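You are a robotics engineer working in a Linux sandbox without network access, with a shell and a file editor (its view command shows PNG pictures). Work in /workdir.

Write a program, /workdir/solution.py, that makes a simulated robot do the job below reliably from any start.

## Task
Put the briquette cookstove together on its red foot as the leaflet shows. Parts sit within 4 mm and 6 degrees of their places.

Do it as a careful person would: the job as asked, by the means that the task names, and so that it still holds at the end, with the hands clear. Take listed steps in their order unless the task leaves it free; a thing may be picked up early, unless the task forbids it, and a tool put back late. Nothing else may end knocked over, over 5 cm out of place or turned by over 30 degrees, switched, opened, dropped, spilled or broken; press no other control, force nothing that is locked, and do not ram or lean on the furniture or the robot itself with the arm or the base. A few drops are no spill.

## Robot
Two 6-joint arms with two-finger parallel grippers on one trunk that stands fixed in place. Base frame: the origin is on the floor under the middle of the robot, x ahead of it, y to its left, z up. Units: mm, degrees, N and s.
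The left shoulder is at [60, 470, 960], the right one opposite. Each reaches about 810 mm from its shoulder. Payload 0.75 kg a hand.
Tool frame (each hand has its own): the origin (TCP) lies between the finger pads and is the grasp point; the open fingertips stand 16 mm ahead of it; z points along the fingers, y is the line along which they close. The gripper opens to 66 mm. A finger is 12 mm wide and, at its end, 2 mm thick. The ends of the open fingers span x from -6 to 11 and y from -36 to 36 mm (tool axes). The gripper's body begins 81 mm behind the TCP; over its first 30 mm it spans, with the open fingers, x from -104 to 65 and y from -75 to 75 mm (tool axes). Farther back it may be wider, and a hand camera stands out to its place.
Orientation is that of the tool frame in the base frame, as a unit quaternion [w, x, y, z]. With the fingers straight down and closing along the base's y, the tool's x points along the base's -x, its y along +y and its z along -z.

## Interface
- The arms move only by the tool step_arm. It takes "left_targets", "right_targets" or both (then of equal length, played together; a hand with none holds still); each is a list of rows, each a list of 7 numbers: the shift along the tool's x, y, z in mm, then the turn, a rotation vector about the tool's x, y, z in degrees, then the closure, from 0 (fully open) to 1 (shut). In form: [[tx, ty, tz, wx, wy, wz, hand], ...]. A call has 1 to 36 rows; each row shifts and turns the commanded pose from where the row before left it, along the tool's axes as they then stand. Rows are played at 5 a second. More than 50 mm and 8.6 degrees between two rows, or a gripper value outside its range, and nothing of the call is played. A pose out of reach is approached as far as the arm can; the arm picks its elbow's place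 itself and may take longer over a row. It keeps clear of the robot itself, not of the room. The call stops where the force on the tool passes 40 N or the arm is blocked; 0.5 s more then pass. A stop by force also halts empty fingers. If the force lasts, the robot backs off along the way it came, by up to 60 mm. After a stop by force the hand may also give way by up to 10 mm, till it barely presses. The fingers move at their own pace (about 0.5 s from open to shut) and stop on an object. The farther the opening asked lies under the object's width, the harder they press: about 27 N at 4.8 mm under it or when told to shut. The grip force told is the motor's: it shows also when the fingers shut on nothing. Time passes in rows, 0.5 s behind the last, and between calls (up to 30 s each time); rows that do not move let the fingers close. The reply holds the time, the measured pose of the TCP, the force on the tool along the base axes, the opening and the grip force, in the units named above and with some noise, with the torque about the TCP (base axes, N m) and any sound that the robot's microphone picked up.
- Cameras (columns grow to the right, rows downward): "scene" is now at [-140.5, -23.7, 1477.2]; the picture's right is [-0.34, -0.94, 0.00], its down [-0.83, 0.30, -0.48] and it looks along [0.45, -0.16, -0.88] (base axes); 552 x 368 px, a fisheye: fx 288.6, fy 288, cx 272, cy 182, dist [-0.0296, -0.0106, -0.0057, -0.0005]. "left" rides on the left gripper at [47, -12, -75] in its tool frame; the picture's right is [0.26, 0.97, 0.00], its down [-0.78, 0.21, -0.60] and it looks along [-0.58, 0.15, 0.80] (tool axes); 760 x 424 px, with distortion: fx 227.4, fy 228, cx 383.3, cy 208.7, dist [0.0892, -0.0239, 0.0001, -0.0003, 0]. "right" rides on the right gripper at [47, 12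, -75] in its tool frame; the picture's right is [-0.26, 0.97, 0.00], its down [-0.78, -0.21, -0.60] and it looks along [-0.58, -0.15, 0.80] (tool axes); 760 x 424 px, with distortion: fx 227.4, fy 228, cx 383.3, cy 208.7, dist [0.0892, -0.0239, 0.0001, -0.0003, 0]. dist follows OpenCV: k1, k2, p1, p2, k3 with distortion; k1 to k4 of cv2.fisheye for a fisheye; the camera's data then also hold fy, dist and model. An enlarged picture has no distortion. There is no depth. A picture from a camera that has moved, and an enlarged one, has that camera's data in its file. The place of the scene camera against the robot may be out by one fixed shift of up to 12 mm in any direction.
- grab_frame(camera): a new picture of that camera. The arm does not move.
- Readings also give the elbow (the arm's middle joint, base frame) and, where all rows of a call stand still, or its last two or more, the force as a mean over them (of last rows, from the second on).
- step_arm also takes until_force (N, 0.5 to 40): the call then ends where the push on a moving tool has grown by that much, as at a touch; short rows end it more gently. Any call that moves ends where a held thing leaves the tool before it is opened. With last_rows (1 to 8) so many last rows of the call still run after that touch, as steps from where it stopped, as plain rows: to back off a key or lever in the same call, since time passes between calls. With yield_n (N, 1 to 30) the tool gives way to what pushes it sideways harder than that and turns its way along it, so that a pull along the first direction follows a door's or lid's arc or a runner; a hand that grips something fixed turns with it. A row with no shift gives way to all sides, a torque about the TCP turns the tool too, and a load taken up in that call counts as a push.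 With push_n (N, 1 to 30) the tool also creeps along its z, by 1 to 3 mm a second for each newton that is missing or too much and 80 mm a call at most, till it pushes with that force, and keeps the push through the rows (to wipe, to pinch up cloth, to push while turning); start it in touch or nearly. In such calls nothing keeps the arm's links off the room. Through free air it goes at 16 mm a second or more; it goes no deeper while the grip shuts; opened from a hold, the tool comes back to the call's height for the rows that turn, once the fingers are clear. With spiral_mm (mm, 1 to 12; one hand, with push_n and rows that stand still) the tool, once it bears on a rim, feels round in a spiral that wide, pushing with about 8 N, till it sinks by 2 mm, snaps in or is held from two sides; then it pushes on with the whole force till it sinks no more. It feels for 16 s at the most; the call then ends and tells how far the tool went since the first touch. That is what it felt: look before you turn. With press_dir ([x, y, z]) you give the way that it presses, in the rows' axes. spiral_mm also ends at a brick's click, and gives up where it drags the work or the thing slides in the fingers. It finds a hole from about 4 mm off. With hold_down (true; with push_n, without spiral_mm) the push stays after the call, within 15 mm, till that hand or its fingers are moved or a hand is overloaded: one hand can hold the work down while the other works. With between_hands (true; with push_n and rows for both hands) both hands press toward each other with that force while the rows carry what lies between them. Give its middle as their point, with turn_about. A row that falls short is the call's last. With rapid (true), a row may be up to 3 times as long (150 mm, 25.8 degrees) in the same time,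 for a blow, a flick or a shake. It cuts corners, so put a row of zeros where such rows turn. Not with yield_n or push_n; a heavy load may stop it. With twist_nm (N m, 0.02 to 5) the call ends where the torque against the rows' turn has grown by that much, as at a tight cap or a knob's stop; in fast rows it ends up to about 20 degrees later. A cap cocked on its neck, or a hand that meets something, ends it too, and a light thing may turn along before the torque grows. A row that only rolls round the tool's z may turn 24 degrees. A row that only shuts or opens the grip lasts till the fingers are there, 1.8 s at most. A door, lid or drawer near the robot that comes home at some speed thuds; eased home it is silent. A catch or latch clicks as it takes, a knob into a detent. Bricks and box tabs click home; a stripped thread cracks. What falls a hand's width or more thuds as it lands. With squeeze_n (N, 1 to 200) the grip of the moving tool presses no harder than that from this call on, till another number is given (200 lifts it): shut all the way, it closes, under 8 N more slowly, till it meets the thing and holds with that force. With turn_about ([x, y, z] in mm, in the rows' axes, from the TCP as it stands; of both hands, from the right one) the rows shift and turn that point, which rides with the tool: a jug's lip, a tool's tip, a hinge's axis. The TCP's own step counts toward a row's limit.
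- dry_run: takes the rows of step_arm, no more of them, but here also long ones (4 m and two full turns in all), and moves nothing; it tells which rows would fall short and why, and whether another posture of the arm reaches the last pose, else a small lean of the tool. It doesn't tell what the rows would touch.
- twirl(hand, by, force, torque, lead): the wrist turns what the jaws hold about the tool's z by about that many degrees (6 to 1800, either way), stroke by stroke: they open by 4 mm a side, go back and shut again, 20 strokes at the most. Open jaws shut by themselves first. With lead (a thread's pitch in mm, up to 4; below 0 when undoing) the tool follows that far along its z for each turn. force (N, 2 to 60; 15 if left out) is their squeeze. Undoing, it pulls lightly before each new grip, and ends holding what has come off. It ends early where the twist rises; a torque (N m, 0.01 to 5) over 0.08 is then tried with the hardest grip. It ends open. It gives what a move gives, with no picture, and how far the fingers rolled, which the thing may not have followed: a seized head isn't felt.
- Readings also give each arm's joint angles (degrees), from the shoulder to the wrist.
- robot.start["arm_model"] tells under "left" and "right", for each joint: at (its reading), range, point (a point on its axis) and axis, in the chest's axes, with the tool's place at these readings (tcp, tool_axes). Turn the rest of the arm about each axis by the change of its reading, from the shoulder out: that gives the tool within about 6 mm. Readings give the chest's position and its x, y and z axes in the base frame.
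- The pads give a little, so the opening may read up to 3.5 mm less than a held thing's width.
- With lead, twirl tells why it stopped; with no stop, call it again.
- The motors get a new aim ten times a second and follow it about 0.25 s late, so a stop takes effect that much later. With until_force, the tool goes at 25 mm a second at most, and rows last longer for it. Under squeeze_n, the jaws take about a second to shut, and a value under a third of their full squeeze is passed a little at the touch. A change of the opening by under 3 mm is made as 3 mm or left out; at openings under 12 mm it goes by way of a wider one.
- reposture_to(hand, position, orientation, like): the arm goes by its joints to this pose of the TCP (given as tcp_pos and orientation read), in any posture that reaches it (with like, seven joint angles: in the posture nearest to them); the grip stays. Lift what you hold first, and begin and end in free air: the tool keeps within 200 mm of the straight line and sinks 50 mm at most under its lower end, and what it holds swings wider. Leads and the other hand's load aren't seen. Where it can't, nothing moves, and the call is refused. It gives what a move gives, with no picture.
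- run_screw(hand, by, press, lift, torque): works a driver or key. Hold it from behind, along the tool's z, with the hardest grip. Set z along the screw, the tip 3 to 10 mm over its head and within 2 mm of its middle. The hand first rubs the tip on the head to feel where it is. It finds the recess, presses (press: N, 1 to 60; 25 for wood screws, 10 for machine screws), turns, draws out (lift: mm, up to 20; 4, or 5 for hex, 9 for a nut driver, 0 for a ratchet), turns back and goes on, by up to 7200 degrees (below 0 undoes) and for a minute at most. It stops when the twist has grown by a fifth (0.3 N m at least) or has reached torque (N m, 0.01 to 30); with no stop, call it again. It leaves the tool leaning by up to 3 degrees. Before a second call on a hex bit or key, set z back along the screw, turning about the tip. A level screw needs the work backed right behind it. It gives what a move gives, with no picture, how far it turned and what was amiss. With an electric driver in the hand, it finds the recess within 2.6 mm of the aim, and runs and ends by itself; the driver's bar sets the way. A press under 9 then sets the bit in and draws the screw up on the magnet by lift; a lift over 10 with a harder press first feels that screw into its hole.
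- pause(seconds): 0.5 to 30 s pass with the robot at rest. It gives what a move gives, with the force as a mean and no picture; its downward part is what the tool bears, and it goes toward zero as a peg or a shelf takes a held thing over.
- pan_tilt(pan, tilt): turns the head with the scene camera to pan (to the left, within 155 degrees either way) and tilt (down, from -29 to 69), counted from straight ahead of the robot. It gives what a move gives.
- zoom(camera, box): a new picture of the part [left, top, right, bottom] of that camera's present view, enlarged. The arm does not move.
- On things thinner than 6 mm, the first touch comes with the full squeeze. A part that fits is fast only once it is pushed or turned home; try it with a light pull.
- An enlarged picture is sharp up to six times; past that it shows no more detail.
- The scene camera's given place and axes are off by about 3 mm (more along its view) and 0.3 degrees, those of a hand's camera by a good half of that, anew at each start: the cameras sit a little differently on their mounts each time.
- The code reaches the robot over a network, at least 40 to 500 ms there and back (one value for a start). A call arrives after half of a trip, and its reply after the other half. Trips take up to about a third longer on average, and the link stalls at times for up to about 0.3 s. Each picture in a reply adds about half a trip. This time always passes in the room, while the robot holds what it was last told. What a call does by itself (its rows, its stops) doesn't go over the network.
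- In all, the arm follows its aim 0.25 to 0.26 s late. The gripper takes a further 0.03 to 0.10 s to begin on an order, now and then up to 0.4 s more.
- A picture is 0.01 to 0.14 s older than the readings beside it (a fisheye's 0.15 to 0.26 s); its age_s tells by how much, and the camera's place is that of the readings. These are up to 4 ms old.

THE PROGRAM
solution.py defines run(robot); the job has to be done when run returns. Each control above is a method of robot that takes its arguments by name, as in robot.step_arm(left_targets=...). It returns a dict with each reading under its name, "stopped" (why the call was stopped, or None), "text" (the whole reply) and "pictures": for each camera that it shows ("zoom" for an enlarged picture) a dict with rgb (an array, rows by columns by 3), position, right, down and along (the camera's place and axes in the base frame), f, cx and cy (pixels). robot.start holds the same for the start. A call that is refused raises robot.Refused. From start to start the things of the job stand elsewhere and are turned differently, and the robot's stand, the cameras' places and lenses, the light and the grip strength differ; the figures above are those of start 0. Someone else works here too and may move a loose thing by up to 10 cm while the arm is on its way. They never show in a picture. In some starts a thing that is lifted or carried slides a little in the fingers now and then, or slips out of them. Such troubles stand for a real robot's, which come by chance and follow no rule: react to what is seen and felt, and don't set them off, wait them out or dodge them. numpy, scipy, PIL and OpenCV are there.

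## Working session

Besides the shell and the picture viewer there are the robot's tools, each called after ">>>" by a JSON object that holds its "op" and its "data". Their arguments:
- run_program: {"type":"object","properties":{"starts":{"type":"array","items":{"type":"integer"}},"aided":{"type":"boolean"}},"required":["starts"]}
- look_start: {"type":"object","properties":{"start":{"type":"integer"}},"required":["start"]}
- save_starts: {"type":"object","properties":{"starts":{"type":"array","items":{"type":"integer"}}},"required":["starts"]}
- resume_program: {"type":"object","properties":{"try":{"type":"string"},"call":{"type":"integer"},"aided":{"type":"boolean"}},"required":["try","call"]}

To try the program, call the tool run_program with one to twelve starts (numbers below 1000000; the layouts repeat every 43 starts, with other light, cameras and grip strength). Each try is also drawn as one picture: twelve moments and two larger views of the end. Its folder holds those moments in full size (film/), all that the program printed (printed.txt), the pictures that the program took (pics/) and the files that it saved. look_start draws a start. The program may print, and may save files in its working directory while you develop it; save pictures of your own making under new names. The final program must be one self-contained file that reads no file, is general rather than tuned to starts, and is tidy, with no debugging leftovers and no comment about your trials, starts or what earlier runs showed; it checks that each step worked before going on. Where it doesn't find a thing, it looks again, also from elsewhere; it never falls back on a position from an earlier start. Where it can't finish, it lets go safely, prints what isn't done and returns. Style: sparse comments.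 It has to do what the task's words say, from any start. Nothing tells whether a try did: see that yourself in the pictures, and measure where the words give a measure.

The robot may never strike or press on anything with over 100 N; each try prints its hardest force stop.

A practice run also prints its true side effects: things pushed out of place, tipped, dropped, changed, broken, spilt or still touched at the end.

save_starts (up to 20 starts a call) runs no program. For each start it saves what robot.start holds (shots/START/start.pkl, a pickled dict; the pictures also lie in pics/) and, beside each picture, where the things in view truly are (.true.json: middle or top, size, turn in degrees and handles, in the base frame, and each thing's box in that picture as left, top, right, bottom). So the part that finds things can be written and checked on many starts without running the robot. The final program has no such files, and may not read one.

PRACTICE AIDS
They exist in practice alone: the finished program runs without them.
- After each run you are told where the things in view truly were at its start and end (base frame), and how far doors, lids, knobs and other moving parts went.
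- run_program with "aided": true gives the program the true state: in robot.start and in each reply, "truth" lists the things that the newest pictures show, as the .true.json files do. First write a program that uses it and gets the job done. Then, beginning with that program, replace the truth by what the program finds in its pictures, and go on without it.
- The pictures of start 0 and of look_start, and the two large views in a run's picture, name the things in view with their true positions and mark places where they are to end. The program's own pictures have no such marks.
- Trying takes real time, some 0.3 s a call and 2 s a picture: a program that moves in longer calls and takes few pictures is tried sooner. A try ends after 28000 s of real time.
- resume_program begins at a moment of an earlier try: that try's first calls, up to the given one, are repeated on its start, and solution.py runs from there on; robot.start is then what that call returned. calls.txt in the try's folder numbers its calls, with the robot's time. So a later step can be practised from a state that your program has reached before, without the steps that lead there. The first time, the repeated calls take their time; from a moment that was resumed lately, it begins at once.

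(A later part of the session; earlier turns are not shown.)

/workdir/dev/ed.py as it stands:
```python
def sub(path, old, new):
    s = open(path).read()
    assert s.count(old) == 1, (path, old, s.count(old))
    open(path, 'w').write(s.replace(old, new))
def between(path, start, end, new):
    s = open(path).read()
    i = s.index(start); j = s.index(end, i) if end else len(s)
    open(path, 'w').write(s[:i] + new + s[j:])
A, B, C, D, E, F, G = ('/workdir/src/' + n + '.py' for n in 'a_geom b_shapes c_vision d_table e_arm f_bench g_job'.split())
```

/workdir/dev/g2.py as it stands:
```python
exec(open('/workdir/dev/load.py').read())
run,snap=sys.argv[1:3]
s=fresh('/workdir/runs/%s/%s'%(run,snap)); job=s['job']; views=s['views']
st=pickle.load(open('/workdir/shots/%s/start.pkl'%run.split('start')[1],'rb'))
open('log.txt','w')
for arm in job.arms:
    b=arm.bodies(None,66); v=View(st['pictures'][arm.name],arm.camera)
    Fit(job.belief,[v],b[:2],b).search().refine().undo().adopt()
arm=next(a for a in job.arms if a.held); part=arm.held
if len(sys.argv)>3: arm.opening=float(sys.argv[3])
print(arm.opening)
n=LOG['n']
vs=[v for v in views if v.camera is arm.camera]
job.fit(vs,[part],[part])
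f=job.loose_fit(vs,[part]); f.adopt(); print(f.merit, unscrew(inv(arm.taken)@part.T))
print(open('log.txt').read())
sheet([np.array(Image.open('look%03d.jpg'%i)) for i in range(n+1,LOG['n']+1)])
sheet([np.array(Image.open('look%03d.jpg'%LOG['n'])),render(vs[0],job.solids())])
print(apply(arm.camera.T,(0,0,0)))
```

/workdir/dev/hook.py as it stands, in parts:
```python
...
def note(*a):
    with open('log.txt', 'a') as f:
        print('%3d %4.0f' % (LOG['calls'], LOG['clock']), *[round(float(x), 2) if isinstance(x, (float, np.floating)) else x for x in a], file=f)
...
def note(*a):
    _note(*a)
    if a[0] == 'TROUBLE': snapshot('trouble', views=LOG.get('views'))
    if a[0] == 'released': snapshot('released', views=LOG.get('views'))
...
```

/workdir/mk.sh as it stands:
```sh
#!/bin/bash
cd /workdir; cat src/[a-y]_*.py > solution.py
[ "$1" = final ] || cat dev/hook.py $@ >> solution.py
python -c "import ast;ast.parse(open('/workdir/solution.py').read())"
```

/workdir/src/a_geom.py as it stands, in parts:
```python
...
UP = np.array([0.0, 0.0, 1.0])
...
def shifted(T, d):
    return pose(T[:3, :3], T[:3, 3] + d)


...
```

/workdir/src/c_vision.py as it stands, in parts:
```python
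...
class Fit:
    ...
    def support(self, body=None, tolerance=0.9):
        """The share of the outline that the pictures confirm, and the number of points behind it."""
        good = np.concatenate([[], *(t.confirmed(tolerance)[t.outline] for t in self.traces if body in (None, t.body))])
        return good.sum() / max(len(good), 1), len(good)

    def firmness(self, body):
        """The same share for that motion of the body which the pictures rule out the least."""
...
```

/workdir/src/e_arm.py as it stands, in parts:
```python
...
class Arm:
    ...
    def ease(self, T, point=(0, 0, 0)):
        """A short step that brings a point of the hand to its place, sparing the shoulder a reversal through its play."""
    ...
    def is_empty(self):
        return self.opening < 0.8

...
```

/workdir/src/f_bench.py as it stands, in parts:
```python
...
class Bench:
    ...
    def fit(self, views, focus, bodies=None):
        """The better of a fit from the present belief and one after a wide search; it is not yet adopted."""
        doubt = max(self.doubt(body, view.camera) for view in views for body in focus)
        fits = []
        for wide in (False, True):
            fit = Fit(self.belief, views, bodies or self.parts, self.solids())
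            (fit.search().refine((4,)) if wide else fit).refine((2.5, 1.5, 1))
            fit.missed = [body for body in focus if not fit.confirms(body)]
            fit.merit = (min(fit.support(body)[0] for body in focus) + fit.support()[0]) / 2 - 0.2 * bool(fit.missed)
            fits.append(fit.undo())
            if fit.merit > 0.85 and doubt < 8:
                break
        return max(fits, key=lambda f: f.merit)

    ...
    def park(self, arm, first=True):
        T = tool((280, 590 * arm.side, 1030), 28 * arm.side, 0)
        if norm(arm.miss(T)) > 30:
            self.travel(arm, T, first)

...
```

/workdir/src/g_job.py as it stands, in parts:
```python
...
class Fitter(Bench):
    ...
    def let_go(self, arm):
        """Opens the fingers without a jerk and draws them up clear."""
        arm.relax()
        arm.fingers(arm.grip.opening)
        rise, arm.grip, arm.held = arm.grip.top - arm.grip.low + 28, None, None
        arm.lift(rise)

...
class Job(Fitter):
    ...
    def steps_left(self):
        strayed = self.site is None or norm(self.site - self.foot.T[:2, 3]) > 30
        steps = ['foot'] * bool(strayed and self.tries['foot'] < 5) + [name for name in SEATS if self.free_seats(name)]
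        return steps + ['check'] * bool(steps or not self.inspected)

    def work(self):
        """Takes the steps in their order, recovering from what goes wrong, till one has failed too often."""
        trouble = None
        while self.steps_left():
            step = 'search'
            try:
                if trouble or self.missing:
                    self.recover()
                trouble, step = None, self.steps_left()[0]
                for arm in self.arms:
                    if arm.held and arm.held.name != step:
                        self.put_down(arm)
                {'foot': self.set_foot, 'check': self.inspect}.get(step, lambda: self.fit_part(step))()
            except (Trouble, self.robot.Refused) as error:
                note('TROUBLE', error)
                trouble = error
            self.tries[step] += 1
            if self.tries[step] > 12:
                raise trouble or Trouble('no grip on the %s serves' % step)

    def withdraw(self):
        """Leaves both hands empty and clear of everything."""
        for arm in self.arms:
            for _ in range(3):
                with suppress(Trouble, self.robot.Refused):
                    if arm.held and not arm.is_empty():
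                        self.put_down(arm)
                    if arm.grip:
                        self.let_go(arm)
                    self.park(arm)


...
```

View /workdir/pics/a.png

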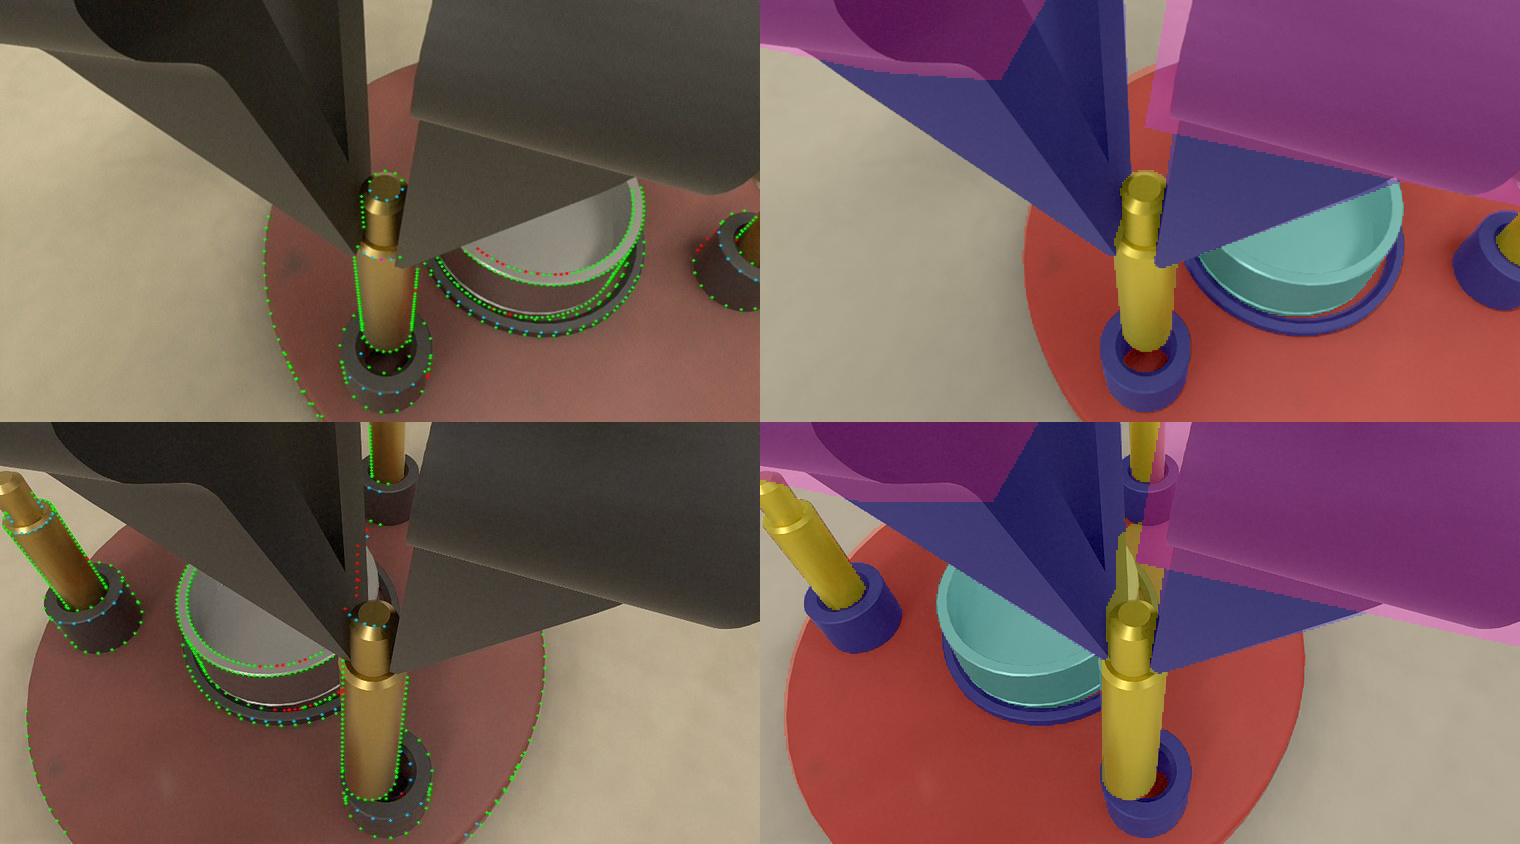

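```bash
cd /workdir && cat > /tmp/e4.py <<'EOF'
exec(open('/workdir/dev/ed.py').read())
sub(F, '''            fit.merit = (min(fit.support(body)[0] for body in focus) + fit.support()[0]) / 2 - 0.2 * bool(fit.missed)
''', '''            least = min(fit.support(body)[0] - 0.8 * max(0.6 - fit.firmness(body), 0) for body in focus)
            fit.merit = (least + fit.support()[0]) / 2 - 0.2 * bool(fit.missed)
''')
sub(G, '''            if self.tries[step] > 12:
''', '''            if self.tries[step] > (4 if step == 'search' else 12):
''')
between(G, '    def withdraw(self):', None, '''    def set_down_here(self, arm):
        """Lowers what the hand holds onto whatever is under it."""
        for _ in range(60):
            before = arm.hand.T[2, 3]
            arm.ease(shifted(arm.hand.T, -6 * UP))
            if before - arm.hand.T[2, 3] < 1 and arm.force[2] > 8:
                return

    def withdraw(self):
        """Leaves both hands empty and clear of everything."""
        for arm in self.arms:
            for set_down in (self.put_down, self.put_down, self.set_down_here):
                with suppress(Exception):
                    if arm.held and not arm.is_empty():
                        set_down(arm)
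                    if arm.grip:
                        self.let_go(arm)
        for arm in self.arms * 2:
            with suppress(Exception):
                if arm.grip:
                    self.let_go(arm)
                self.park(arm)


def run(robot):
    job = Job(robot)
    try:
        job.work()
    except Exception as error:
        note(traceback.format_exc())
        print('Stopped: %s. Not done: %s.' % (error, ', '.join(job.steps_left())))
    job.withdraw()
''')
EOF
python /tmp/e4.py; python dev/g2.py 019_start13 snap0306_trouble.pkl 6.7;  python dev/g2.py 019_start8 snap0214_released.pkl 2>&1 | tail -1; ./mk.sh; cp -r src bak/src_022
```

```text
6.7
0.9064055315172242 [-11.3  -0.2 -14.7   0.1   9.    0.1]
  0    0    look001 pillar [2.8] |l 0.74/74 d0.6,0.5 all 0.74 firm 0.34
  0    0    look002 pillar [16.7] |l 0.86/70 d15.4,17.0 all 0.93 firm 0.26
  0    0    look003 pillar [18.1] |l 0.92/89 d12.7,9.0 all 0.95 firm 0.53

[ 45.5 -14.7 -73.5]
StopIteration
```

>>> {"op": "run_program", "data": {"starts": [3,8,13,17,20,21,22,23,24,25,26,27]}}

```text
start 3: the program ran to its end; ended at 926 s after 696 calls; force stops 0; side effects: none; picture: runs/022_start3/film.png
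truly, at the start (base frame, mm): stove foot middle [545.0, 59.0, 756.0], turned -102.0 degrees; ash cup middle [289.0, 39.0, 751.0], turned 130.0 degrees; pillar middle [364.0, 476.0, 778.0], turned -86.0 degrees; pillar middle [367.0, 428.0, 778.0], turned -86.0 degrees; pillar middle [370.0, 380.0, 778.0], turned -86.0 degrees; grate middle [503.0, 291.0, 749.0], turned 74.0 degrees; clay liner middle [506.0, 435.0, 776.0], turned -57.0 degrees; stove jacket middle [472.0, -160.0, 790.0], turned 71.0 degrees; top ring middle [493.0, -437.0, 755.0], turned 171.0 degrees; pot rest middle [353.0, -127.0, 770.0], turned -88.0 degrees; pot rest middle [354.0, -175.0, 770.0], turned -88.0 degrees; pot rest middle [356.0, -222.0, 770.0], turned -88.0 degrees; pillar block middle [367.0, 428.0, 753.0], turned -86.0 degrees; slotted holder middle [354.0, -175.0, 751.0], turned -88.0 degrees
truly, at the end (base frame, mm): stove foot middle [421.0, -13.0, 756.0], turned -123.0 degrees; grate middle [412.0, -18.0, 815.0], turned 117.0 degrees; stove jacket middle [422.0, -13.0, 861.0], turned 131.0 degrees; top ring middle [422.0, -14.0, 918.0], turned 115.0 degrees; pot rest middle [425.0, 26.0, 936.0], turned -5.0 degrees; pot rest middle [454.0, -37.0, 936.0], turned -125.0 degrees; pot rest middle [385.0, -31.0, 936.0], turned -65.0 degrees; pillar block middle [365.0, 429.0, 753.0], turned -87.0 degrees

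start 8: the program ran to its end; ended at 926 s after 581 calls; force stops 0; side effects: none; picture: runs/022_start8/film.png
truly, at the start (base frame, mm): stove foot middle [414.0, -121.0, 756.0], turned -5.0 degrees; ash cup middle [562.0, 10.0, 751.0], turned -134.0 degrees; pillar middle [365.0, 216.0, 778.0], turned -118.0 degrees; pillar middle [343.0, 173.0, 778.0], turned -118.0 degrees; pillar middle [321.0, 131.0, 778.0], turned -118.0 degrees; grate middle [499.0, 180.0, 749.0], turned -5.0 degrees; clay liner middle [525.0, 380.0, 776.0], turned 46.0 degrees; stove jacket middle [587.0, -176.0, 790.0], turned -39.0 degrees; top ring middle [506.0, -390.0, 755.0], turned 29.0 degrees; pot rest middle [368.0, -275.0, 770.0], turned -105.0 degrees; pot rest middle [355.0, -321.0, 770.0], turned -105.0 degrees; pot rest middle [343.0, -368.0, 770.0], turned -105.0 degrees; pillar block middle [343.0, 173.0, 753.0], turned -118.0 degrees; slotted holder middle [355.0, -321.0, 751.0], turned -105.0 degrees
truly, at the end (base frame, mm): stove foot middle [392.0, -76.0, 756.0], turned 20.0 degrees; ash cup middle [391.0, -76.0, 765.0], turned -100.0 degrees; grate middle [389.0, -67.0, 815.0], turned 20.0 degrees; stove jacket middle [393.0, -77.0, 861.0], turned -4.0 degrees; top ring middle [394.0, -77.0, 918.0], turned 19.0 degrees; pot rest middle [433.0, -84.0, 936.0], turned -101.0 degrees; pot rest middle [380.0, -39.0, 936.0], turned 19.0 degrees; pot rest middle [368.0, -108.0, 936.0], turned -41.0 degrees; slotted holder middle [355.0, -321.0, 751.0], turned -105.0 degrees

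start 13: the program ran to its end; ended at 871 s after 645 calls; force stops 0; side effects: none; picture: runs/022_start13/film.png
truly, at the start (base frame, mm): stove foot middle [533.0, -20.0, 756.0], turned 84.0 degrees; ash cup middle [343.0, -61.0, 751.0], turned 16.0 degrees; pillar middle [352.0, 372.0, 778.0], turned -97.0 degrees; pillar middle [347.0, 324.0, 778.0], turned -97.0 degrees; pillar middle [341.0, 277.0, 778.0], turned -97.0 degrees; grate middle [530.0, 151.0, 749.0], turned -92.0 degrees; clay liner middle [494.0, 333.0, 776.0], turned -8.0 degrees; stove jacket middle [630.0, -215.0, 790.0], turned -179.0 degrees; top ring middle [678.0, -411.0, 755.0], turned 170.0 degrees; pot rest middle [314.0, -271.0, 770.0], turned -81.0 degrees; pot rest middle [321.0, -319.0, 770.0], turned -81.0 degrees; pot rest middle [329.0, -366.0, 770.0], turned -81.0 degrees; pillar block middle [347.0, 324.0, 753.0], turned -97.0 degrees; slotted holder middle [321.0, -319.0, 751.0], turned -81.0 degrees
truly, at the end (base frame, mm): stove foot middle [416.0, -25.0, 756.0], turned 92.0 degrees; grate middle [421.0, -16.0, 815.0], turned -28.0 degrees; clay liner middle [417.0, -25.0, 847.0], turned -81.0 degrees; stove jacket middle [416.0, -24.0, 861.0], turned -161.0 degrees; top ring middle [416.0, -23.0, 918.0], turned -149.0 degrees; pot rest middle [435.0, 12.0, 936.0], turned 151.0 degrees; pot rest middle [376.0, -24.0, 936.0], turned -89.0 degrees; pot rest middle [437.0, -57.0, 936.0], turned -149.0 degrees; pillar block middle [351.0, 323.0, 753.0], turned -94.0 degrees; slotted holder middle [322.0, -318.0, 751.0], turned -81.0 degrees

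start 17: the program ran to its end; ended at 925 s after 598 calls; force stops 2, the hardest at 40 N; side effects: none; picture: runs/022_start17/film.png
truly, at the start (base frame, mm): stove foot middle [523.0, -60.0, 756.0], turned 146.0 degrees; ash cup middle [382.0, 165.0, 751.0], turned -44.0 degrees; pillar middle [372.0, 351.0, 778.0], turned -76.0 degrees; pillar middle [383.0, 305.0, 778.0], turned -76.0 degrees; pillar middle [394.0, 258.0, 778.0], turned -76.0 degrees; grate middle [645.0, 169.0, 749.0], turned -93.0 degrees; clay liner middle [502.0, 191.0, 776.0], turned -5.0 degrees; stove jacket middle [449.0, -502.0, 790.0], turned 121.0 degrees; top ring middle [671.0, -457.0, 755.0], turned -170.0 degrees; pot rest middle [391.0, -247.0, 770.0], turned -107.0 degrees; pot rest middle [377.0, -293.0, 770.0], turned -107.0 degrees; pot rest middle [363.0, -339.0, 770.0], turned -107.0 degrees; slotted holder middle [377.0, -293.0, 751.0], turned -107.0 degrees; pillar block middle [383.0, 305.0, 753.0], turned -76.0 degrees
truly, at the end (base frame, mm): stove foot middle [402.0, -16.0, 756.0], turned 171.0 degrees; ash cup middle [402.0, -16.0, 765.0], turned -111.0 degrees; pillar middle [355.0, 21.0, 786.0], turned -110.0 degrees; pillar middle [458.0, 6.0, 786.0], turned -39.0 degrees; pillar middle [393.0, -75.0, 786.0], turned -39.0 degrees; grate middle [411.0, -12.0, 815.0], turned -69.0 degrees; clay liner middle [402.0, -17.0, 847.0], turned 16.0 degrees; stove jacket middle [402.0, -15.0, 861.0], turned 111.0 degrees; top ring middle [403.0, -15.0, 918.0], turned -68.0 degrees; pot rest middle [441.0, 0.0, 936.0], turned -68.0 degrees; pot rest middle [372.0, 10.0, 936.0], turned -128.0 degrees; pot rest middle [398.0, -54.0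, 936.0], turned -9.0 degrees; pillar block middle [382.0, 306.0, 753.0], turned -76.0 degrees; slotted holder middle [378.0, -293.0, 751.0], turned -108.0 degrees

start 20: the program ran to its end; ended at 899 s after 665 calls; force stops 0; side effects: none; picture: runs/022_start20/film.png
truly, at the start (base frame, mm): stove foot middle [542.0, -112.0, 756.0], turned -76.0 degrees; ash cup middle [388.0, -127.0, 751.0], turned 164.0 degrees; pillar middle [496.0, 325.0, 778.0], turned -53.0 degrees; pillar middle [525.0, 287.0, 778.0], turned -53.0 degrees; pillar middle [555.0, 249.0, 778.0], turned -53.0 degrees; grate middle [429.0, 79.0, 749.0], turned -79.0 degrees; clay liner middle [582.0, 123.0, 776.0], turned -4.0 degrees; stove jacket middle [664.0, -318.0, 790.0], turned -157.0 degrees; top ring middle [700.0, -485.0, 755.0], turned 74.0 degrees; pot rest middle [497.0, -268.0, 770.0], turned -76.0 degrees; pot rest middle [509.0, -315.0, 770.0], turned -76.0 degrees; pot rest middle [520.0, -361.0, 770.0], turned -76.0 degrees; slotted holder middle [509.0, -315.0, 751.0], turned -76.0 degrees; pillar block middle [525.0, 287.0, 753.0], turned -53.0 degrees
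truly, at the end (base frame, mm): stove foot middle [409.0, -23.0, 756.0], turned -70.0 degrees; pillar middle [363.0, 16.0, 786.0], turned -88.0 degrees; pillar middle [465.0, -2.0, 786.0], turned -41.0 degrees; pillar middle [399.0, -82.0, 786.0], turned -41.0 degrees; grate middle [418.0, -19.0, 815.0], turned -70.0 degrees; clay liner middle [409.0, -23.0, 847.0], turned -15.0 degrees; stove jacket middle [409.0, -22.0, 861.0], turned -108.0 degrees; top ring middle [410.0, -21.0, 918.0], turned 170.0 degrees; pot rest middle [448.0, -8.0, 936.0], turned -70.0 degrees; pot rest middle [380.0, 4.0, 936.0], turned -130.0 degrees; pot rest middle [403.0, -61.0, 936.0], turned -11.0 degrees

start 21: the program ran to its end; ended at 831 s after 582 calls; force stops 1, the hardest at 41 N; side effects: none; picture: runs/022_start21/film.png
truly, at the start (base frame, mm): stove foot middle [365.0, 53.0, 756.0], turned -2.0 degrees; ash cup middle [505.0, -27.0, 751.0], turned -2.0 degrees; pillar middle [407.0, 317.0, 778.0], turned -125.0 degrees; pillar middle [380.0, 278.0, 778.0], turned -125.0 degrees; pillar middle [353.0, 238.0, 778.0], turned -125.0 degrees; grate middle [576.0, 171.0, 749.0], turned -161.0 degrees; clay liner middle [404.0, 450.0, 776.0], turned -177.0 degrees; stove jacket middle [542.0, -190.0, 790.0], turned 16.0 degrees; top ring middle [425.0, -389.0, 755.0], turned -175.0 degrees; pot rest middle [371.0, -123.0, 770.0], turned -100.0 degrees; pot rest middle [363.0, -170.0, 770.0], turned -100.0 degrees; pot rest middle [355.0, -217.0, 770.0], turned -100.0 degrees; pillar block middle [380.0, 278.0, 753.0], turned -125.0 degrees; slotted holder middle [363.0, -170.0, 751.0], turned -100.0 degrees
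truly, at the end (base frame, mm): stove foot middle [358.0, 21.0, 756.0], turned 11.0 degrees; ash cup middle [360.0, 22.0, 765.0], turned 9.0 degrees; grate middle [351.0, 15.0, 815.0], turned 131.0 degrees; stove jacket middle [359.0, 22.0, 861.0], turned 9.0 degrees; top ring middle [359.0, 23.0, 918.0], turned 131.0 degrees; pot rest middle [329.0, -3.0, 936.0], turned 130.0 degrees; pot rest middle [352.0, 62.0, 936.0], turned 11.0 degrees; pot rest middle [397.0, 10.0, 936.0], turned -109.0 degrees; pillar block middle [379.0, 279.0, 753.0], turned -125.0 degrees

start 22: the program ran to its end; ended at 850 s after 637 calls; force stops 0; side effects: none; picture: runs/022_start22/film.png
truly, at the start (base frame, mm): stove foot middle [560.0, -48.0, 756.0], turned 129.0 degrees; ash cup middle [528.0, 140.0, 751.0], turned -62.0 degrees; pillar middle [466.0, 368.0, 778.0], turned -115.0 degrees; pillar middle [446.0, 324.0, 778.0], turned -115.0 degrees; pillar middle [426.0, 280.0, 778.0], turned -115.0 degrees; grate middle [683.0, 154.0, 749.0], turned 90.0 degrees; clay liner middle [598.0, 400.0, 776.0], turned -161.0 degrees; stove jacket middle [652.0, -246.0, 790.0], turned -21.0 degrees; top ring middle [600.0, -435.0, 755.0], turned -97.0 degrees; pot rest middle [466.0, -226.0, 770.0], turned -57.0 degrees; pot rest middle [492.0, -266.0, 770.0], turned -57.0 degrees; pot rest middle [518.0, -307.0, 770.0], turned -57.0 degrees; pillar block middle [446.0, 324.0, 753.0], turned -115.0 degrees; slotted holder middle [492.0, -266.0, 751.0], turned -57.0 degrees
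truly, at the end (base frame, mm): stove foot middle [453.0, -21.0, 756.0], turned 75.0 degrees; ash cup middle [453.0, -22.0, 765.0], turned -78.0 degrees; grate middle [444.0, -19.0, 815.0], turned 75.0 degrees; stove jacket middle [454.0, -22.0, 861.0], turned 6.0 degrees; top ring middle [454.0, -23.0, 918.0], turned -45.0 degrees; pot rest middle [465.0, -62.0, 936.0], turned 15.0 degrees; pot rest middle [483.0, 5.0, 936.0], turned -45.0 degrees; pot rest middle [416.0, -12.0, 936.0], turned 75.0 degrees; pillar block middle [447.0, 325.0, 753.0], turned -115.0 degrees

start 23: the program ran to its end; ended at 815 s after 601 calls; force stops 0; side effects: none; picture: runs/022_start23/film.png
truly, at the start (base frame, mm): stove foot middle [523.0, -8.0, 756.0], turned -87.0 degrees; ash cup middle [361.0, -26.0, 751.0], turned -120.0 degrees; pillar middle [429.0, 314.0, 778.0], turned -109.0 degrees; pillar middle [413.0, 269.0, 778.0], turned -109.0 degrees; pillar middle [398.0, 223.0, 778.0], turned -109.0 degrees; grate middle [568.0, 190.0, 749.0], turned 31.0 degrees; clay liner middle [574.0, 332.0, 776.0], turned -6.0 degrees; stove jacket middle [548.0, -235.0, 790.0], turned 53.0 degrees; top ring middle [657.0, -392.0, 755.0], turned -108.0 degrees; pot rest middle [358.0, -231.0, 770.0], turned -87.0 degrees; pot rest middle [361.0, -279.0, 770.0], turned -87.0 degrees; pot rest middle [364.0, -327.0, 770.0], turned -87.0 degrees; pillar block middle [413.0, 269.0, 753.0], turned -109.0 degrees; slotted holder middle [361.0, -279.0, 751.0], turned -87.0 degrees
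truly, at the end (base frame, mm): stove foot middle [428.0, -18.0, 756.0], turned -132.0 degrees; pillar middle [440.0, 41.0, 786.0], turned -131.0 degrees; pillar middle [371.0, -37.0, 786.0], turned -147.0 degrees; pillar middle [473.0, -58.0, 786.0], turned 168.0 degrees; grate middle [430.0, -8.0, 815.0], turned -12.0 degrees; clay liner middle [428.0, -18.0, 847.0], turned -18.0 degrees; stove jacket middle [428.0, -17.0, 861.0], turned 26.0 degrees; top ring middle [428.0, -17.0, 918.0], turned -11.0 degrees; pot rest middle [436.0, 22.0, 936.0], turned -12.0 degrees; pot rest middle [458.0, -43.0, 936.0], turned -131.0 degrees; pot rest middle [390.0, -29.0, 936.0], turned -71.0 degrees; slotted holder middle [359.0, -279.0, 751.0], turned -85.0 degrees; pillar block middle [413.0, 269.0, 753.0], turned -109.0 degrees

start 24: the program ran to its end; ended at 871 s after 630 calls; force stops 0; side effects: none; picture: runs/022_start24/film.png
truly, at the start (base frame, mm): stove foot middle [521.0, -164.0, 756.0], turned -168.0 degrees; ash cup middle [383.0, 20.0, 751.0], turned 39.0 degrees; pillar middle [409.0, 223.0, 778.0], turned -67.0 degrees; pillar middle [428.0, 179.0, 778.0], turned -67.0 degrees; pillar middle [447.0, 135.0, 778.0], turned -67.0 degrees; grate middle [590.0, 31.0, 749.0], turned 117.0 degrees; clay liner middle [560.0, 198.0, 776.0], turned 105.0 degrees; stove jacket middle [556.0, -354.0, 790.0], turned -56.0 degrees; top ring middle [694.0, -529.0, 755.0], turned -126.0 degrees; pot rest middle [389.0, -362.0, 770.0], turned -79.0 degrees; pot rest middle [399.0, -409.0, 770.0], turned -79.0 degrees; pot rest middle [408.0, -456.0, 770.0], turned -79.0 degrees; pillar block middle [428.0, 179.0, 753.0], turned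 -67.0 degrees; slotted holder middle [399.0, -409.0, 751.0], turned -79.0 degrees
truly, at the end (base frame, mm): stove foot middle [417.0, -14.0, 756.0], turned 166.0 degrees; ash cup middle [416.0, -15.0, 765.0], turned 43.0 degrees; pillar middle [403.0, -72.0, 786.0], turned -29.0 degrees; grate middle [415.0, -23.0, 815.0], turned 166.0 degrees; clay liner middle [418.0, -14.0, 847.0], turned 122.0 degrees; stove jacket middle [418.0, -14.0, 861.0], turned 21.0 degrees; top ring middle [419.0, -14.0, 918.0], turned -75.0 degrees; pot rest middle [458.0, -3.0, 936.0], turned -75.0 degrees; pot rest middle [409.0, -52.0, 936.0], turned -15.0 degrees; pot rest middle [390.0, 14.0, 936.0], turned 46.0 degrees; slotted holder middle [399.0, -409.0, 751.0], turned -79.0 degrees

start 25: the program ran to its end; ended at 939 s after 616 calls; force stops 0; side effects: none; picture: runs/022_start25/film.png
truly, at the start (base frame, mm): stove foot middle [368.0, -113.0, 756.0], turned -170.0 degrees; ash cup middle [388.0, 489.0, 751.0], turned -115.0 degrees; pillar middle [394.0, 359.0, 778.0], turned -99.0 degrees; pillar middle [386.0, 311.0, 778.0], turned -99.0 degrees; pillar middle [378.0, 264.0, 778.0], turned -99.0 degrees; grate middle [528.0, 226.0, 749.0], turned 76.0 degrees; clay liner middle [402.0, 55.0, 776.0], turned 170.0 degrees; stove jacket middle [377.0, -511.0, 790.0], turned 166.0 degrees; top ring middle [546.0, -329.0, 755.0], turned 169.0 degrees; pot rest middle [357.0, -263.0, 770.0], turned -111.0 degrees; pot rest middle [340.0, -308.0, 770.0], turned -111.0 degrees; pot rest middle [323.0, -353.0, 770.0], turned -111.0 degrees; slotted holder middle [340.0, -308.0, 751.0], turned -111.0 degrees; pillar block middle [386.0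, 311.0, 753.0], turned -99.0 degrees
truly, at the end (base frame, mm): stove foot middle [326.0, -80.0, 756.0], turned 174.0 degrees; ash cup middle [327.0, -81.0, 765.0], turned -106.0 degrees; pillar middle [381.0, -55.0, 786.0], turned -80.0 degrees; pillar middle [278.0, -45.0, 786.0], turned -143.0 degrees; pillar middle [320.0, -140.0, 786.0], turned -73.0 degrees; grate middle [319.0, -74.0, 815.0], turned 54.0 degrees; clay liner middle [328.0, -81.0, 847.0], turned 165.0 degrees; stove jacket middle [327.0, -79.0, 861.0], turned -128.0 degrees; top ring middle [328.0, -78.0, 918.0], turned 173.0 degrees; pot rest middle [295.0, -54.0, 936.0], turned 53.0 degrees; pot rest middle [364.0, -62.0, 936.0], turned -67.0 degrees; pot rest middle [323.0, -118.0, 936.0], turned -7.0 degrees; pillar block middle [387.0, 312.0, 753.0], turned -99.0 degrees; slotted holder middle [339.0, -309.0, 751.0], turned -111.0 degrees

start 26: the program ran to its end; ended at 915 s after 629 calls; force stops 0; side effects: none; picture: runs/022_start26/film.png
truly, at the start (base frame, mm): stove foot middle [621.0, -87.0, 756.0], turned -14.0 degrees; ash cup middle [439.0, 15.0, 751.0], turned 150.0 degrees; pillar middle [463.0, 248.0, 778.0], turned -78.0 degrees; pillar middle [473.0, 201.0, 778.0], turned -78.0 degrees; pillar middle [484.0, 154.0, 778.0], turned -78.0 degrees; grate middle [678.0, 135.0, 749.0], turned -11.0 degrees; clay liner middle [631.0, 356.0, 776.0], turned 77.0 degrees; stove jacket middle [532.0, -261.0, 790.0], turned -96.0 degrees; top ring middle [612.0, -425.0, 755.0], turned 142.0 degrees; pot rest middle [409.0, -233.0, 770.0], turned -92.0 degrees; pot rest middle [408.0, -281.0, 770.0], turned -92.0 degrees; pot rest middle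 [406.0, -329.0, 770.0], turned -92.0 degrees; slotted holder middle [408.0, -281.0, 751.0], turned -92.0 degrees; pillar block middle [473.0, 201.0, 753.0], turned -78.0 degrees
truly, at the end (base frame, mm): stove foot middle [453.0, -24.0, 756.0], turned -39.0 degrees; ash cup middle [453.0, -25.0, 765.0], turned 155.0 degrees; pillar middle [474.0, -80.0, 786.0], turned -145.0 degrees; grate middle [459.0, -17.0, 815.0], turned -40.0 degrees; stove jacket middle [454.0, -24.0, 861.0], turned -57.0 degrees; top ring middle [455.0, -25.0, 918.0], turned -158.0 degrees; pot rest middle [480.0, 7.0, 936.0], turned -38.0 degrees; pot rest middle [469.0, -62.0, 936.0], turned -158.0 degrees; pot rest middle [415.0, -19.0, 936.0], turned -98.0 degrees; slotted holder middle [411.0, -280.0, 751.0], turned -91.0 degrees

start 27: the program ran to its end; ended at 870 s after 436 calls; force stops 0; side effects: none; picture: runs/022_start27/film.png
truly, at the start (base frame, mm): stove foot middle [600.0, -46.0, 756.0], turned 104.0 degrees; ash cup middle [445.0, 458.0, 751.0], turned -157.0 degrees; pillar middle [417.0, 277.0, 778.0], turned -68.0 degrees; pillar middle [435.0, 233.0, 778.0], turned -68.0 degrees; pillar middle [453.0, 188.0, 778.0], turned -68.0 degrees; grate middle [605.0, 186.0, 749.0], turned -66.0 degrees; clay liner middle [593.0, 374.0, 776.0], turned 63.0 degrees; stove jacket middle [712.0, -263.0, 790.0], turned -78.0 degrees; top ring middle [609.0, -427.0, 755.0], turned -105.0 degrees; pot rest middle [461.0, -307.0, 770.0], turned -108.0 degrees; pot rest middle [446.0, -353.0, 770.0], turned -108.0 degrees; pot rest middle [431.0, -399.0, 770.0], turned -108.0 degrees; pillar block middle [435.0, 233.0, 753.0], turned -68.0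 degrees; slotted holder middle [446.0, -353.0, 751.0], turned -108.0 degrees
truly, at the end (base frame, mm): stove foot middle [453.0, -30.0, 756.0], turned 83.0 degrees; ash cup middle [439.0, -30.0, 769.0], turned -39.0 degrees; grate middle [605.0, 186.0, 749.0], turned -66.0 degrees; clay liner middle [593.0, 374.0, 776.0], turned 63.0 degrees; stove jacket middle [712.0, -263.0, 790.0], turned -78.0 degrees; top ring middle [609.0, -427.0, 755.0], turned -105.0 degrees; pot rest middle [461.0, -307.0, 770.0], turned -108.0 degrees; pot rest middle [446.0, -353.0, 770.0], turned -108.0 degrees; pot rest middle [431.0, -399.0, 770.0], turned -108.0 degrees; slotted holder middle [446.0, -353.0, 751.0], turned -108.0 degrees
Stopped: the foot is not seen where it should be. Not done: cup, pillar, grate, liner, jacket, ring, rest, check.
```

```bash
cd /workdir; for r in runs/022_start*; do grep -H "TROUBLE\|draw in\|gauge.*False" $r/log.txt | cut -c1-190; done | awk '!/start27/ || n++<8'
```

```text
runs/022_start13/log.txt:141  151 gauge left False [ 0.4 -0.1 -0.5 -0.1 -0.1 -0. ] [13.8 13.5 20.5  2.5  2.5  2.5]
runs/022_start13/log.txt:188  216 gauge left False [-1.3 -0.6 -1.3  0.1 -0.3 -0.1] [ 8.1  9.4 11.3  1.7  2.   2.2]
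runs/022_start13/log.txt:237  274 gauge left False [-2.  -0.7 -0.9  0.1 -0.2  0. ] [6.3 7.5 8.5 1.4 1.9 2.2]
runs/022_start13/log.txt:313  373 TROUBLE the left arm was stopped in row 2 (left hand): the held thing left the tool; the commanded pose is now the measured one
runs/022_start13/log.txt:473  605 draw in 589.81
runs/022_start17/log.txt:286  405 TROUBLE the left arm was stopped in row 3 (left hand): the force on the tool passed its limit at 40 N (the readings are from after the stop); the commanded 
runs/022_start17/log.txt:289  410 TROUBLE the left arm was stopped in row 5 (left hand): the arm was blocked; the commanded pose is now the measured one
runs/022_start17/log.txt:292  416 TROUBLE the left arm was stopped in row 6 (left hand): the force on the tool passed its limit at 40 N (the readings are from after the stop); the commanded 
runs/022_start20/log.txt:423  528 TROUBLE the jacket is not seen where it should be
runs/022_start21/log.txt:395  535 TROUBLE the right arm was stopped in row 2 (right hand): the force on the tool passed its limit at 41 N (the readings are from after the stop); the commande
runs/022_start22/log.txt:283  357 draw in 614.97
runs/022_start24/log.txt:320  396 draw in 600.61
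runs/022_start24/log.txt:458  600 draw in 596.74
runs/022_start26/log.txt:322  437 draw in 619.85
runs/022_start27/log.txt:115  155 TROUBLE the foot is not seen where it should be
runs/022_start27/log.txt:136  207 TROUBLE the foot is not seen where it should be
runs/022_start27/log.txt:164  271 TROUBLE the foot is not seen where it should be
runs/022_start27/log.txt:194  334 TROUBLE the cup is not seen where it should be
runs/022_start27/log.txt:222  397 TROUBLE the foot is not seen where it should be
runs/022_start27/log.txt:251  461 TROUBLE a place is out of the left arm's reach
runs/022_start27/log.txt:274  514 TROUBLE the foot is not seen where it should be
runs/022_start27/log.txt:302  576 TROUBLE the foot is not seen where it should be
runs/022_start3/log.txt:137  152 TROUBLE the cup does not sit right
runs/022_start8/log.txt: 58   74 TROUBLE the jacket has been moved
```

```bash
cd /workdir && grep -n "plan" runs/022_start27/log.txt | head; awk '/plan .* cup/{f=1} f' runs/022_start27/log.txt | head -70 | cut -c1-210
```

```text
50: 87   96 plan left cup 2.43 width 58 low 8 tilt 18.0
305:378  734 plan left cup 2.47 width 58 low 8 tilt 18.0
 87   96 plan left cup 2.43 width 58 low 8 tilt 18.0
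 89  105 gauge left True [ 0.6 -1.9 -1.3  0.2 -0.   0.1] [3.9 3.2 4.9 1.8 2.1 1.3]
 90  105    look020 cup [25.0] |l 0.71/296 d19.3,6.9 all 0.71 firm 0.26
 90  105    look021 cup [25.9] |l 0.68/298 d19.9,6.3 all 0.68 firm 0.37
 93  109    look022 cup [3.2] |l 0.92/311 d4.0,5.8 all 0.92 firm 0.75
 96  114 at grip [0.  0.4 0.3]
 99  117    look023 cup [5.2] |l 0.95/310 d1.4,1.0 all 0.95 firm 0.73
 99  117 held [ 0.2  1.3  0.3 -0.8 -0.7  0.1] 56.6
106  142    look024 cup+foot [1.8, 9.9] |l 0.96/310 d0.4,0.9|r 0.38/235 d2.2,1.3|l 0.10/126 d1.9,0.4|r 0.90/171 d0.6,0.1 all 0.65 firm 0.37 0.12
106  142    look025 foot [13.5, 10.3] |l 0.10/127 d0.5,0.7|r 0.91/169 d0.7,0.1 all 0.54 firm 0.09
106  142    look026 cup+foot [14.2, 14.4] |l 0.85/310 d2.7,2.6|r 0.39/238 d1.7,4.8|l 0.07/124 d1.0,2.4|r 0.91/171 d0.0,0.0 all 0.62 firm 0.37 0.10
106  142    look027 cup+foot [15.3, 15.5] |l 0.86/309 d9.8,2.8|r 0.40/245 d8.4,6.2|l 0.09/125 d1.9,3.8|r 0.91/165 d0.0,0.0 all 0.63 firm 0.33 0.10
106  142    look028 cup+foot [16.5, 16.7] |l 0.64/305 d14.8,5.7|r 0.37/237 d13.1,6.6|l 0.09/133 d1.8,1.6|r 0.93/139 d0.2,0.0 all 0.52 firm 0.32 0.09
106  142    look029 cup+foot [13.4, 13.6] |l 0.85/309 d8.1,2.2|r 0.43/231 d7.4,2.9|l 0.06/127 d0.6,1.0|r 0.91/173 d0.1,0.1 all 0.62 firm 0.38 0.07
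109  142 align [ 2.5  7.6 26.4] 1.3
115  155    look030 cup+foot [1.8, 2.7] |l 0.95/310 d0.0,0.2|r 0.39/238 d1.1,0.4|l 0.06/121 d1.0,0.3|r 0.80/127 d0.1,0.0 all 0.61 firm 0.41 0.08
115  155    look031 foot [8.5, 9.6] |l 0.07/121 d1.6,0.5|r 0.80/129 d0.2,0.1 all 0.48 firm 0.10
115  155    look032 cup+foot [14.2, 14.4] |l 0.95/310 d1.6,0.9|r 0.41/237 d0.9,1.4|l 0.07/119 d0.4,0.5|r 0.80/129 d0.0,0.0 all 0.63 firm 0.44 0.09
115  155    look033 cup+foot [15.3, 15.5] |l 0.95/310 d9.2,1.1|r 0.41/238 d8.3,2.3|l 0.04/118 d1.0,1.5|r 0.80/128 d0.0,0.0 all 0.63 firm 0.44 0.08
115  155    look034 cup+foot [16.5, 16.7] |l 0.34/271 d7.8,11.5|r 0.57/243 d8.2,10.9|l 0.09/126 d0.7,0.6|r 0.83/126 d0.0,0.0 all 0.47 firm 0.29 0.11
115  155    look035 cup+foot [13.4, 13.6] |l 0.95/310 d8.8,0.9|r 0.50/233 d6.1,3.4|l 0.07/125 d3.6,2.9|r 0.77/135 d0.0,0.0 all 0.63 firm 0.53 0.10
115  155 TROUBLE the foot is not seen where it should be
117  162    look036 cup [1.8] |l 0.94/310 d0.1,0.2 all 0.69 firm 0.78
117  162    look037 cup [14.2] |l 0.94/310 d1.7,0.9 all 0.70 firm 0.78
117  162    look038 cup [15.3] |l 0.94/310 d9.1,1.0 all 0.70 firm 0.79
117  162    look039 cup [16.5] |l 0.94/310 d18.0,0.9 all 0.69 firm 0.79
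117  162    look040 cup [13.4] |l 0.94/310 d9.1,0.9 all 0.69 firm 0.78
120  162 held [ 0.2  1.6  0.   0.3 -0.8  0.2] 56.6
132  199    look041 cup+foot [1.8, 4.7] |l 0.94/310 d0.1,0.1|r 0.35/293 d5.0,0.6|l 0.12/115 d3.5,0.5|r 0.89/174 d1.8,0.2 all 0.67 firm 0.41 0.12
132  199    look042 foot [11.4, 12.5] |l 0.15/117 d1.9,0.4|r 0.89/179 d1.8,0.2 all 0.70 firm 0.12
132  199    look043 cup+foot [14.2, 14.4] |l 0.94/310 d1.7,0.9|r 0.33/292 d1.7,1.0|l 0.15/117 d0.3,0.2|r 0.89/178 d0.0,0.0 all 0.66 firm 0.38 0.12
132  199    look044 cup+foot [15.3, 15.4] |l 0.94/309 d9.1,1.3|r 0.34/290 d8.6,1.3|l 0.14/117 d0.4,0.4|r 0.89/177 d0.0,0.0 all 0.67 firm 0.39 0.12
132  199    look045 cup+foot [16.5, 16.7] |l 0.58/302 d15.7,13.3|r 0.46/241 d14.8,14.3|l 0.12/121 d1.3,1.6|r 0.90/163 d0.1,0.0 all 0.59 firm 0.27 0.12
132  199    look046 cup+foot [13.4, 13.5] |l 0.94/310 d9.2,1.0|r 0.34/292 d9.7,1.1|l 0.12/116 d0.5,0.4|r 0.89/177 d0.0,0.0 all 0.67 firm 0.39 0.11
132  199 align [-6.7 -0.6 22.4] 0.92
136  207    look047 cup+foot [1.8, 2.6] |l 0.95/310 d0.1,0.1|r 0.38/293 d0.9,0.2|l 0.13/116 d0.8,0.2|r 0.82/156 d0.1,0.0 all 0.63 firm 0.39 0.12
136  207    look048 foot [8.3, 9.5] |l 0.14/113 d2.2,0.9|r 0.82/158 d0.1,0.0 all 0.58 firm 0.12
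136  207    look049 cup+foot [14.2, 14.3] |l 0.94/310 d1.7,1.0|r 0.32/287 d1.7,1.2|l 0.15/113 d0.4,0.4|r 0.82/158 d0.0,0.0 all 0.62 firm 0.34 0.13
136  207    look050 cup+foot [15.3, 15.4] |l 0.94/309 d9.1,1.1|r 0.35/289 d8.7,1.6|l 0.15/115 d0.4,0.5|r 0.82/159 d0.0,0.0 all 0.63 firm 0.33 0.14
136  207    look051 cup+foot [16.5, 16.6] |l 0.43/251 d1.0,1.1|r 0.29/248 d1.4,1.0|l 0.15/109 d0.8,0.5|r 0.82/146 d0.0,0.0 all 0.45 firm 0.18 0.14
136  207    look052 cup+foot [13.4, 13.5] |l 0.94/309 d9.2,1.3|r 0.34/288 d9.5,1.4|l 0.14/115 d0.3,0.3|r 0.82/159 d0.0,0.0 all 0.62 firm 0.33 0.13
136  207 TROUBLE the foot is not seen where it should be
138  214    look053 cup [1.8] |l 0.95/310 d0.0,0.0 all 0.70 firm 0.79
138  214    look054 cup [14.2] |l 0.95/310 d1.7,1.0 all 0.71 firm 0.81
138  214    look055 cup [15.3] |l 0.95/310 d9.1,1.3 all 0.72 firm 0.79
138  214    look056 cup [16.5] |l 0.94/309 d18.0,1.3 all 0.70 firm 0.75
138  214    look057 cup [13.4] |l 0.94/309 d9.2,1.2 all 0.70 firm 0.75
141  214 held [ 0.2  1.7 -0.   0.5 -0.8  0.1] 56.6
153  252    look058 cup+foot [1.9, 4.3] |l 0.95/310 d0.0,0.0|r 0.35/294 d2.1,0.3|l 0.14/114 d0.9,0.1|r 0.85/175 d1.4,0.1 all 0.66 firm 0.42 0.12
153  252    look059 foot [11.3, 12.5] |l 0.18/114 d5.3,0.6|r 0.87/175 d1.4,0.2 all 0.70 firm 0.14
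153  252    look060 cup+foot [14.2, 14.3] |l 0.94/310 d1.8,1.0|r 0.36/298 d1.9,1.2|l 0.19/113 d0.4,0.4|r 0.87/175 d0.0,0.0 all 0.68 firm 0.40 0.16
153  252    look061 cup+foot [15.3, 15.4] |l 0.94/310 d9.0,2.1|r 0.36/298 d8.3,2.3|l 0.18/113 d0.8,0.8|r 0.88/171 d0.0,0.0 all 0.67 firm 0.38 0.15
153  252    look062 cup+foot [16.5, 16.6] |l 0.77/309 d17.0,4.5|r 0.42/284 d14.9,6.8|l 0.17/109 d2.6,2.5|r 0.90/162 d0.1,0.0 all 0.65 firm 0.39 0.15
153  252    look063 cup+foot [13.4, 13.5] |l 0.94/310 d9.3,2.1|r 0.36/299 d10.4,2.5|l 0.15/112 d1.2,1.2|r 0.89/170 d0.1,0.0 all 0.67 firm 0.39 0.13
153  252 align [-9.4 -0.1 22.2] 1.39
158  261    look064 cup+foot [2.3, 3.1] |l 0.94/310 d0.1,0.3|r 0.31/301 d1.5,0.2|l 0.16/120 d1.4,0.1|r 0.88/154 d0.2,0.0 all 0.61 firm 0.35 0.11
158  261    look065 foot [8.2, 9.5] |l 0.16/119 d2.1,1.2|r 0.87/154 d0.2,0.0 all 0.59 firm 0.13
158  261    look066 cup+foot [14.2, 14.3] |l 0.95/310 d1.7,0.5|r 0.41/301 d3.1,2.4|l 0.13/120 d2.3,2.3|r 0.89/151 d0.0,0.0 all 0.65 firm 0.44 0.11
158  261    look067 cup+foot [15.3, 15.4] |l 0.94/310 d9.1,0.5|r 0.41/301 d7.7,2.2|l 0.13/120 d2.1,2.2|r 0.89/152 d0.1,0.0 all 0.65 firm 0.45 0.11
158  261    look068 cup+foot [16.5, 16.6] |l 0.35/251 d2.8,3.8|r 0.37/250 d3.3,4.3|l 0.15/136 d0.5,0.7|r 0.86/145 d0.0,0.0 all 0.44 firm 0.21 0.14
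158  261    look069 cup+foot [13.4, 13.5] |l 0.94/310 d9.1,0.6|r 0.41/299 d10.9,2.7|l 0.13/120 d2.3,2.5|r 0.89/151 d0.0,0.0 all 0.65 firm 0.44 0.11
158  261 align [-0.   0.3 13.1] 0.21
164  271    look070 cup+foot [2.3, 3.0] |l 0.95/310 d0.3,1.7|r 0.31/290 d0.5,1.7|l 0.14/120 d0.7,0.0|r 0.77/129 d0.2,0.0 all 0.58 firm 0.43 0.13
164  271    look071 foot [8.1, 9.5] |l 0.13/118 d0.9,0.5|r 0.80/129 d0.3,0.0 all 0.48 firm 0.10
164  271    look072 cup+foot [14.2, 14.3] |l 0.96/310 d2.1,2.8|r 0.30/287 d2.3,2.9|l 0.14/118 d0.5,0.7|r 0.79/131 d0.0,0.0 all 0.59 firm 0.36 0.11
164  271    look073 cup+foot [15.3, 15.4] |l 0.95/309 d9.3,3.2|r 0.29/283 d8.7,3.9|l 0.14/118 d0.9,1.2|r 0.80/132 d0.0,0.0 all 0.59 firm 0.32 0.10
164  271    look074 cup+foot [16.5, 16.6] |l 0.37/240 d1.2,3.7|r 0.39/242 d1.7,5.3|l 0.13/127 d1.2,1.9|r 0.79/128 d0.0,0.0 all 0.41 firm 0.23 0.12
164  271    look075 cup+foot [13.4, 13.5] |l 0.97/309 d9.2,2.9|r 0.31/282 d9.8,3.3|l 0.14/119 d0.8,1.1|r 0.79/131 d0.0,0.0 all 0.60 firm 0.37 0.10
164  271 TROUBLE the foot is not seen where it should be
166  277    look076 cup [2.3] |l 0.93/310 d0.3,0.7 all 0.69 firm 0.69
```

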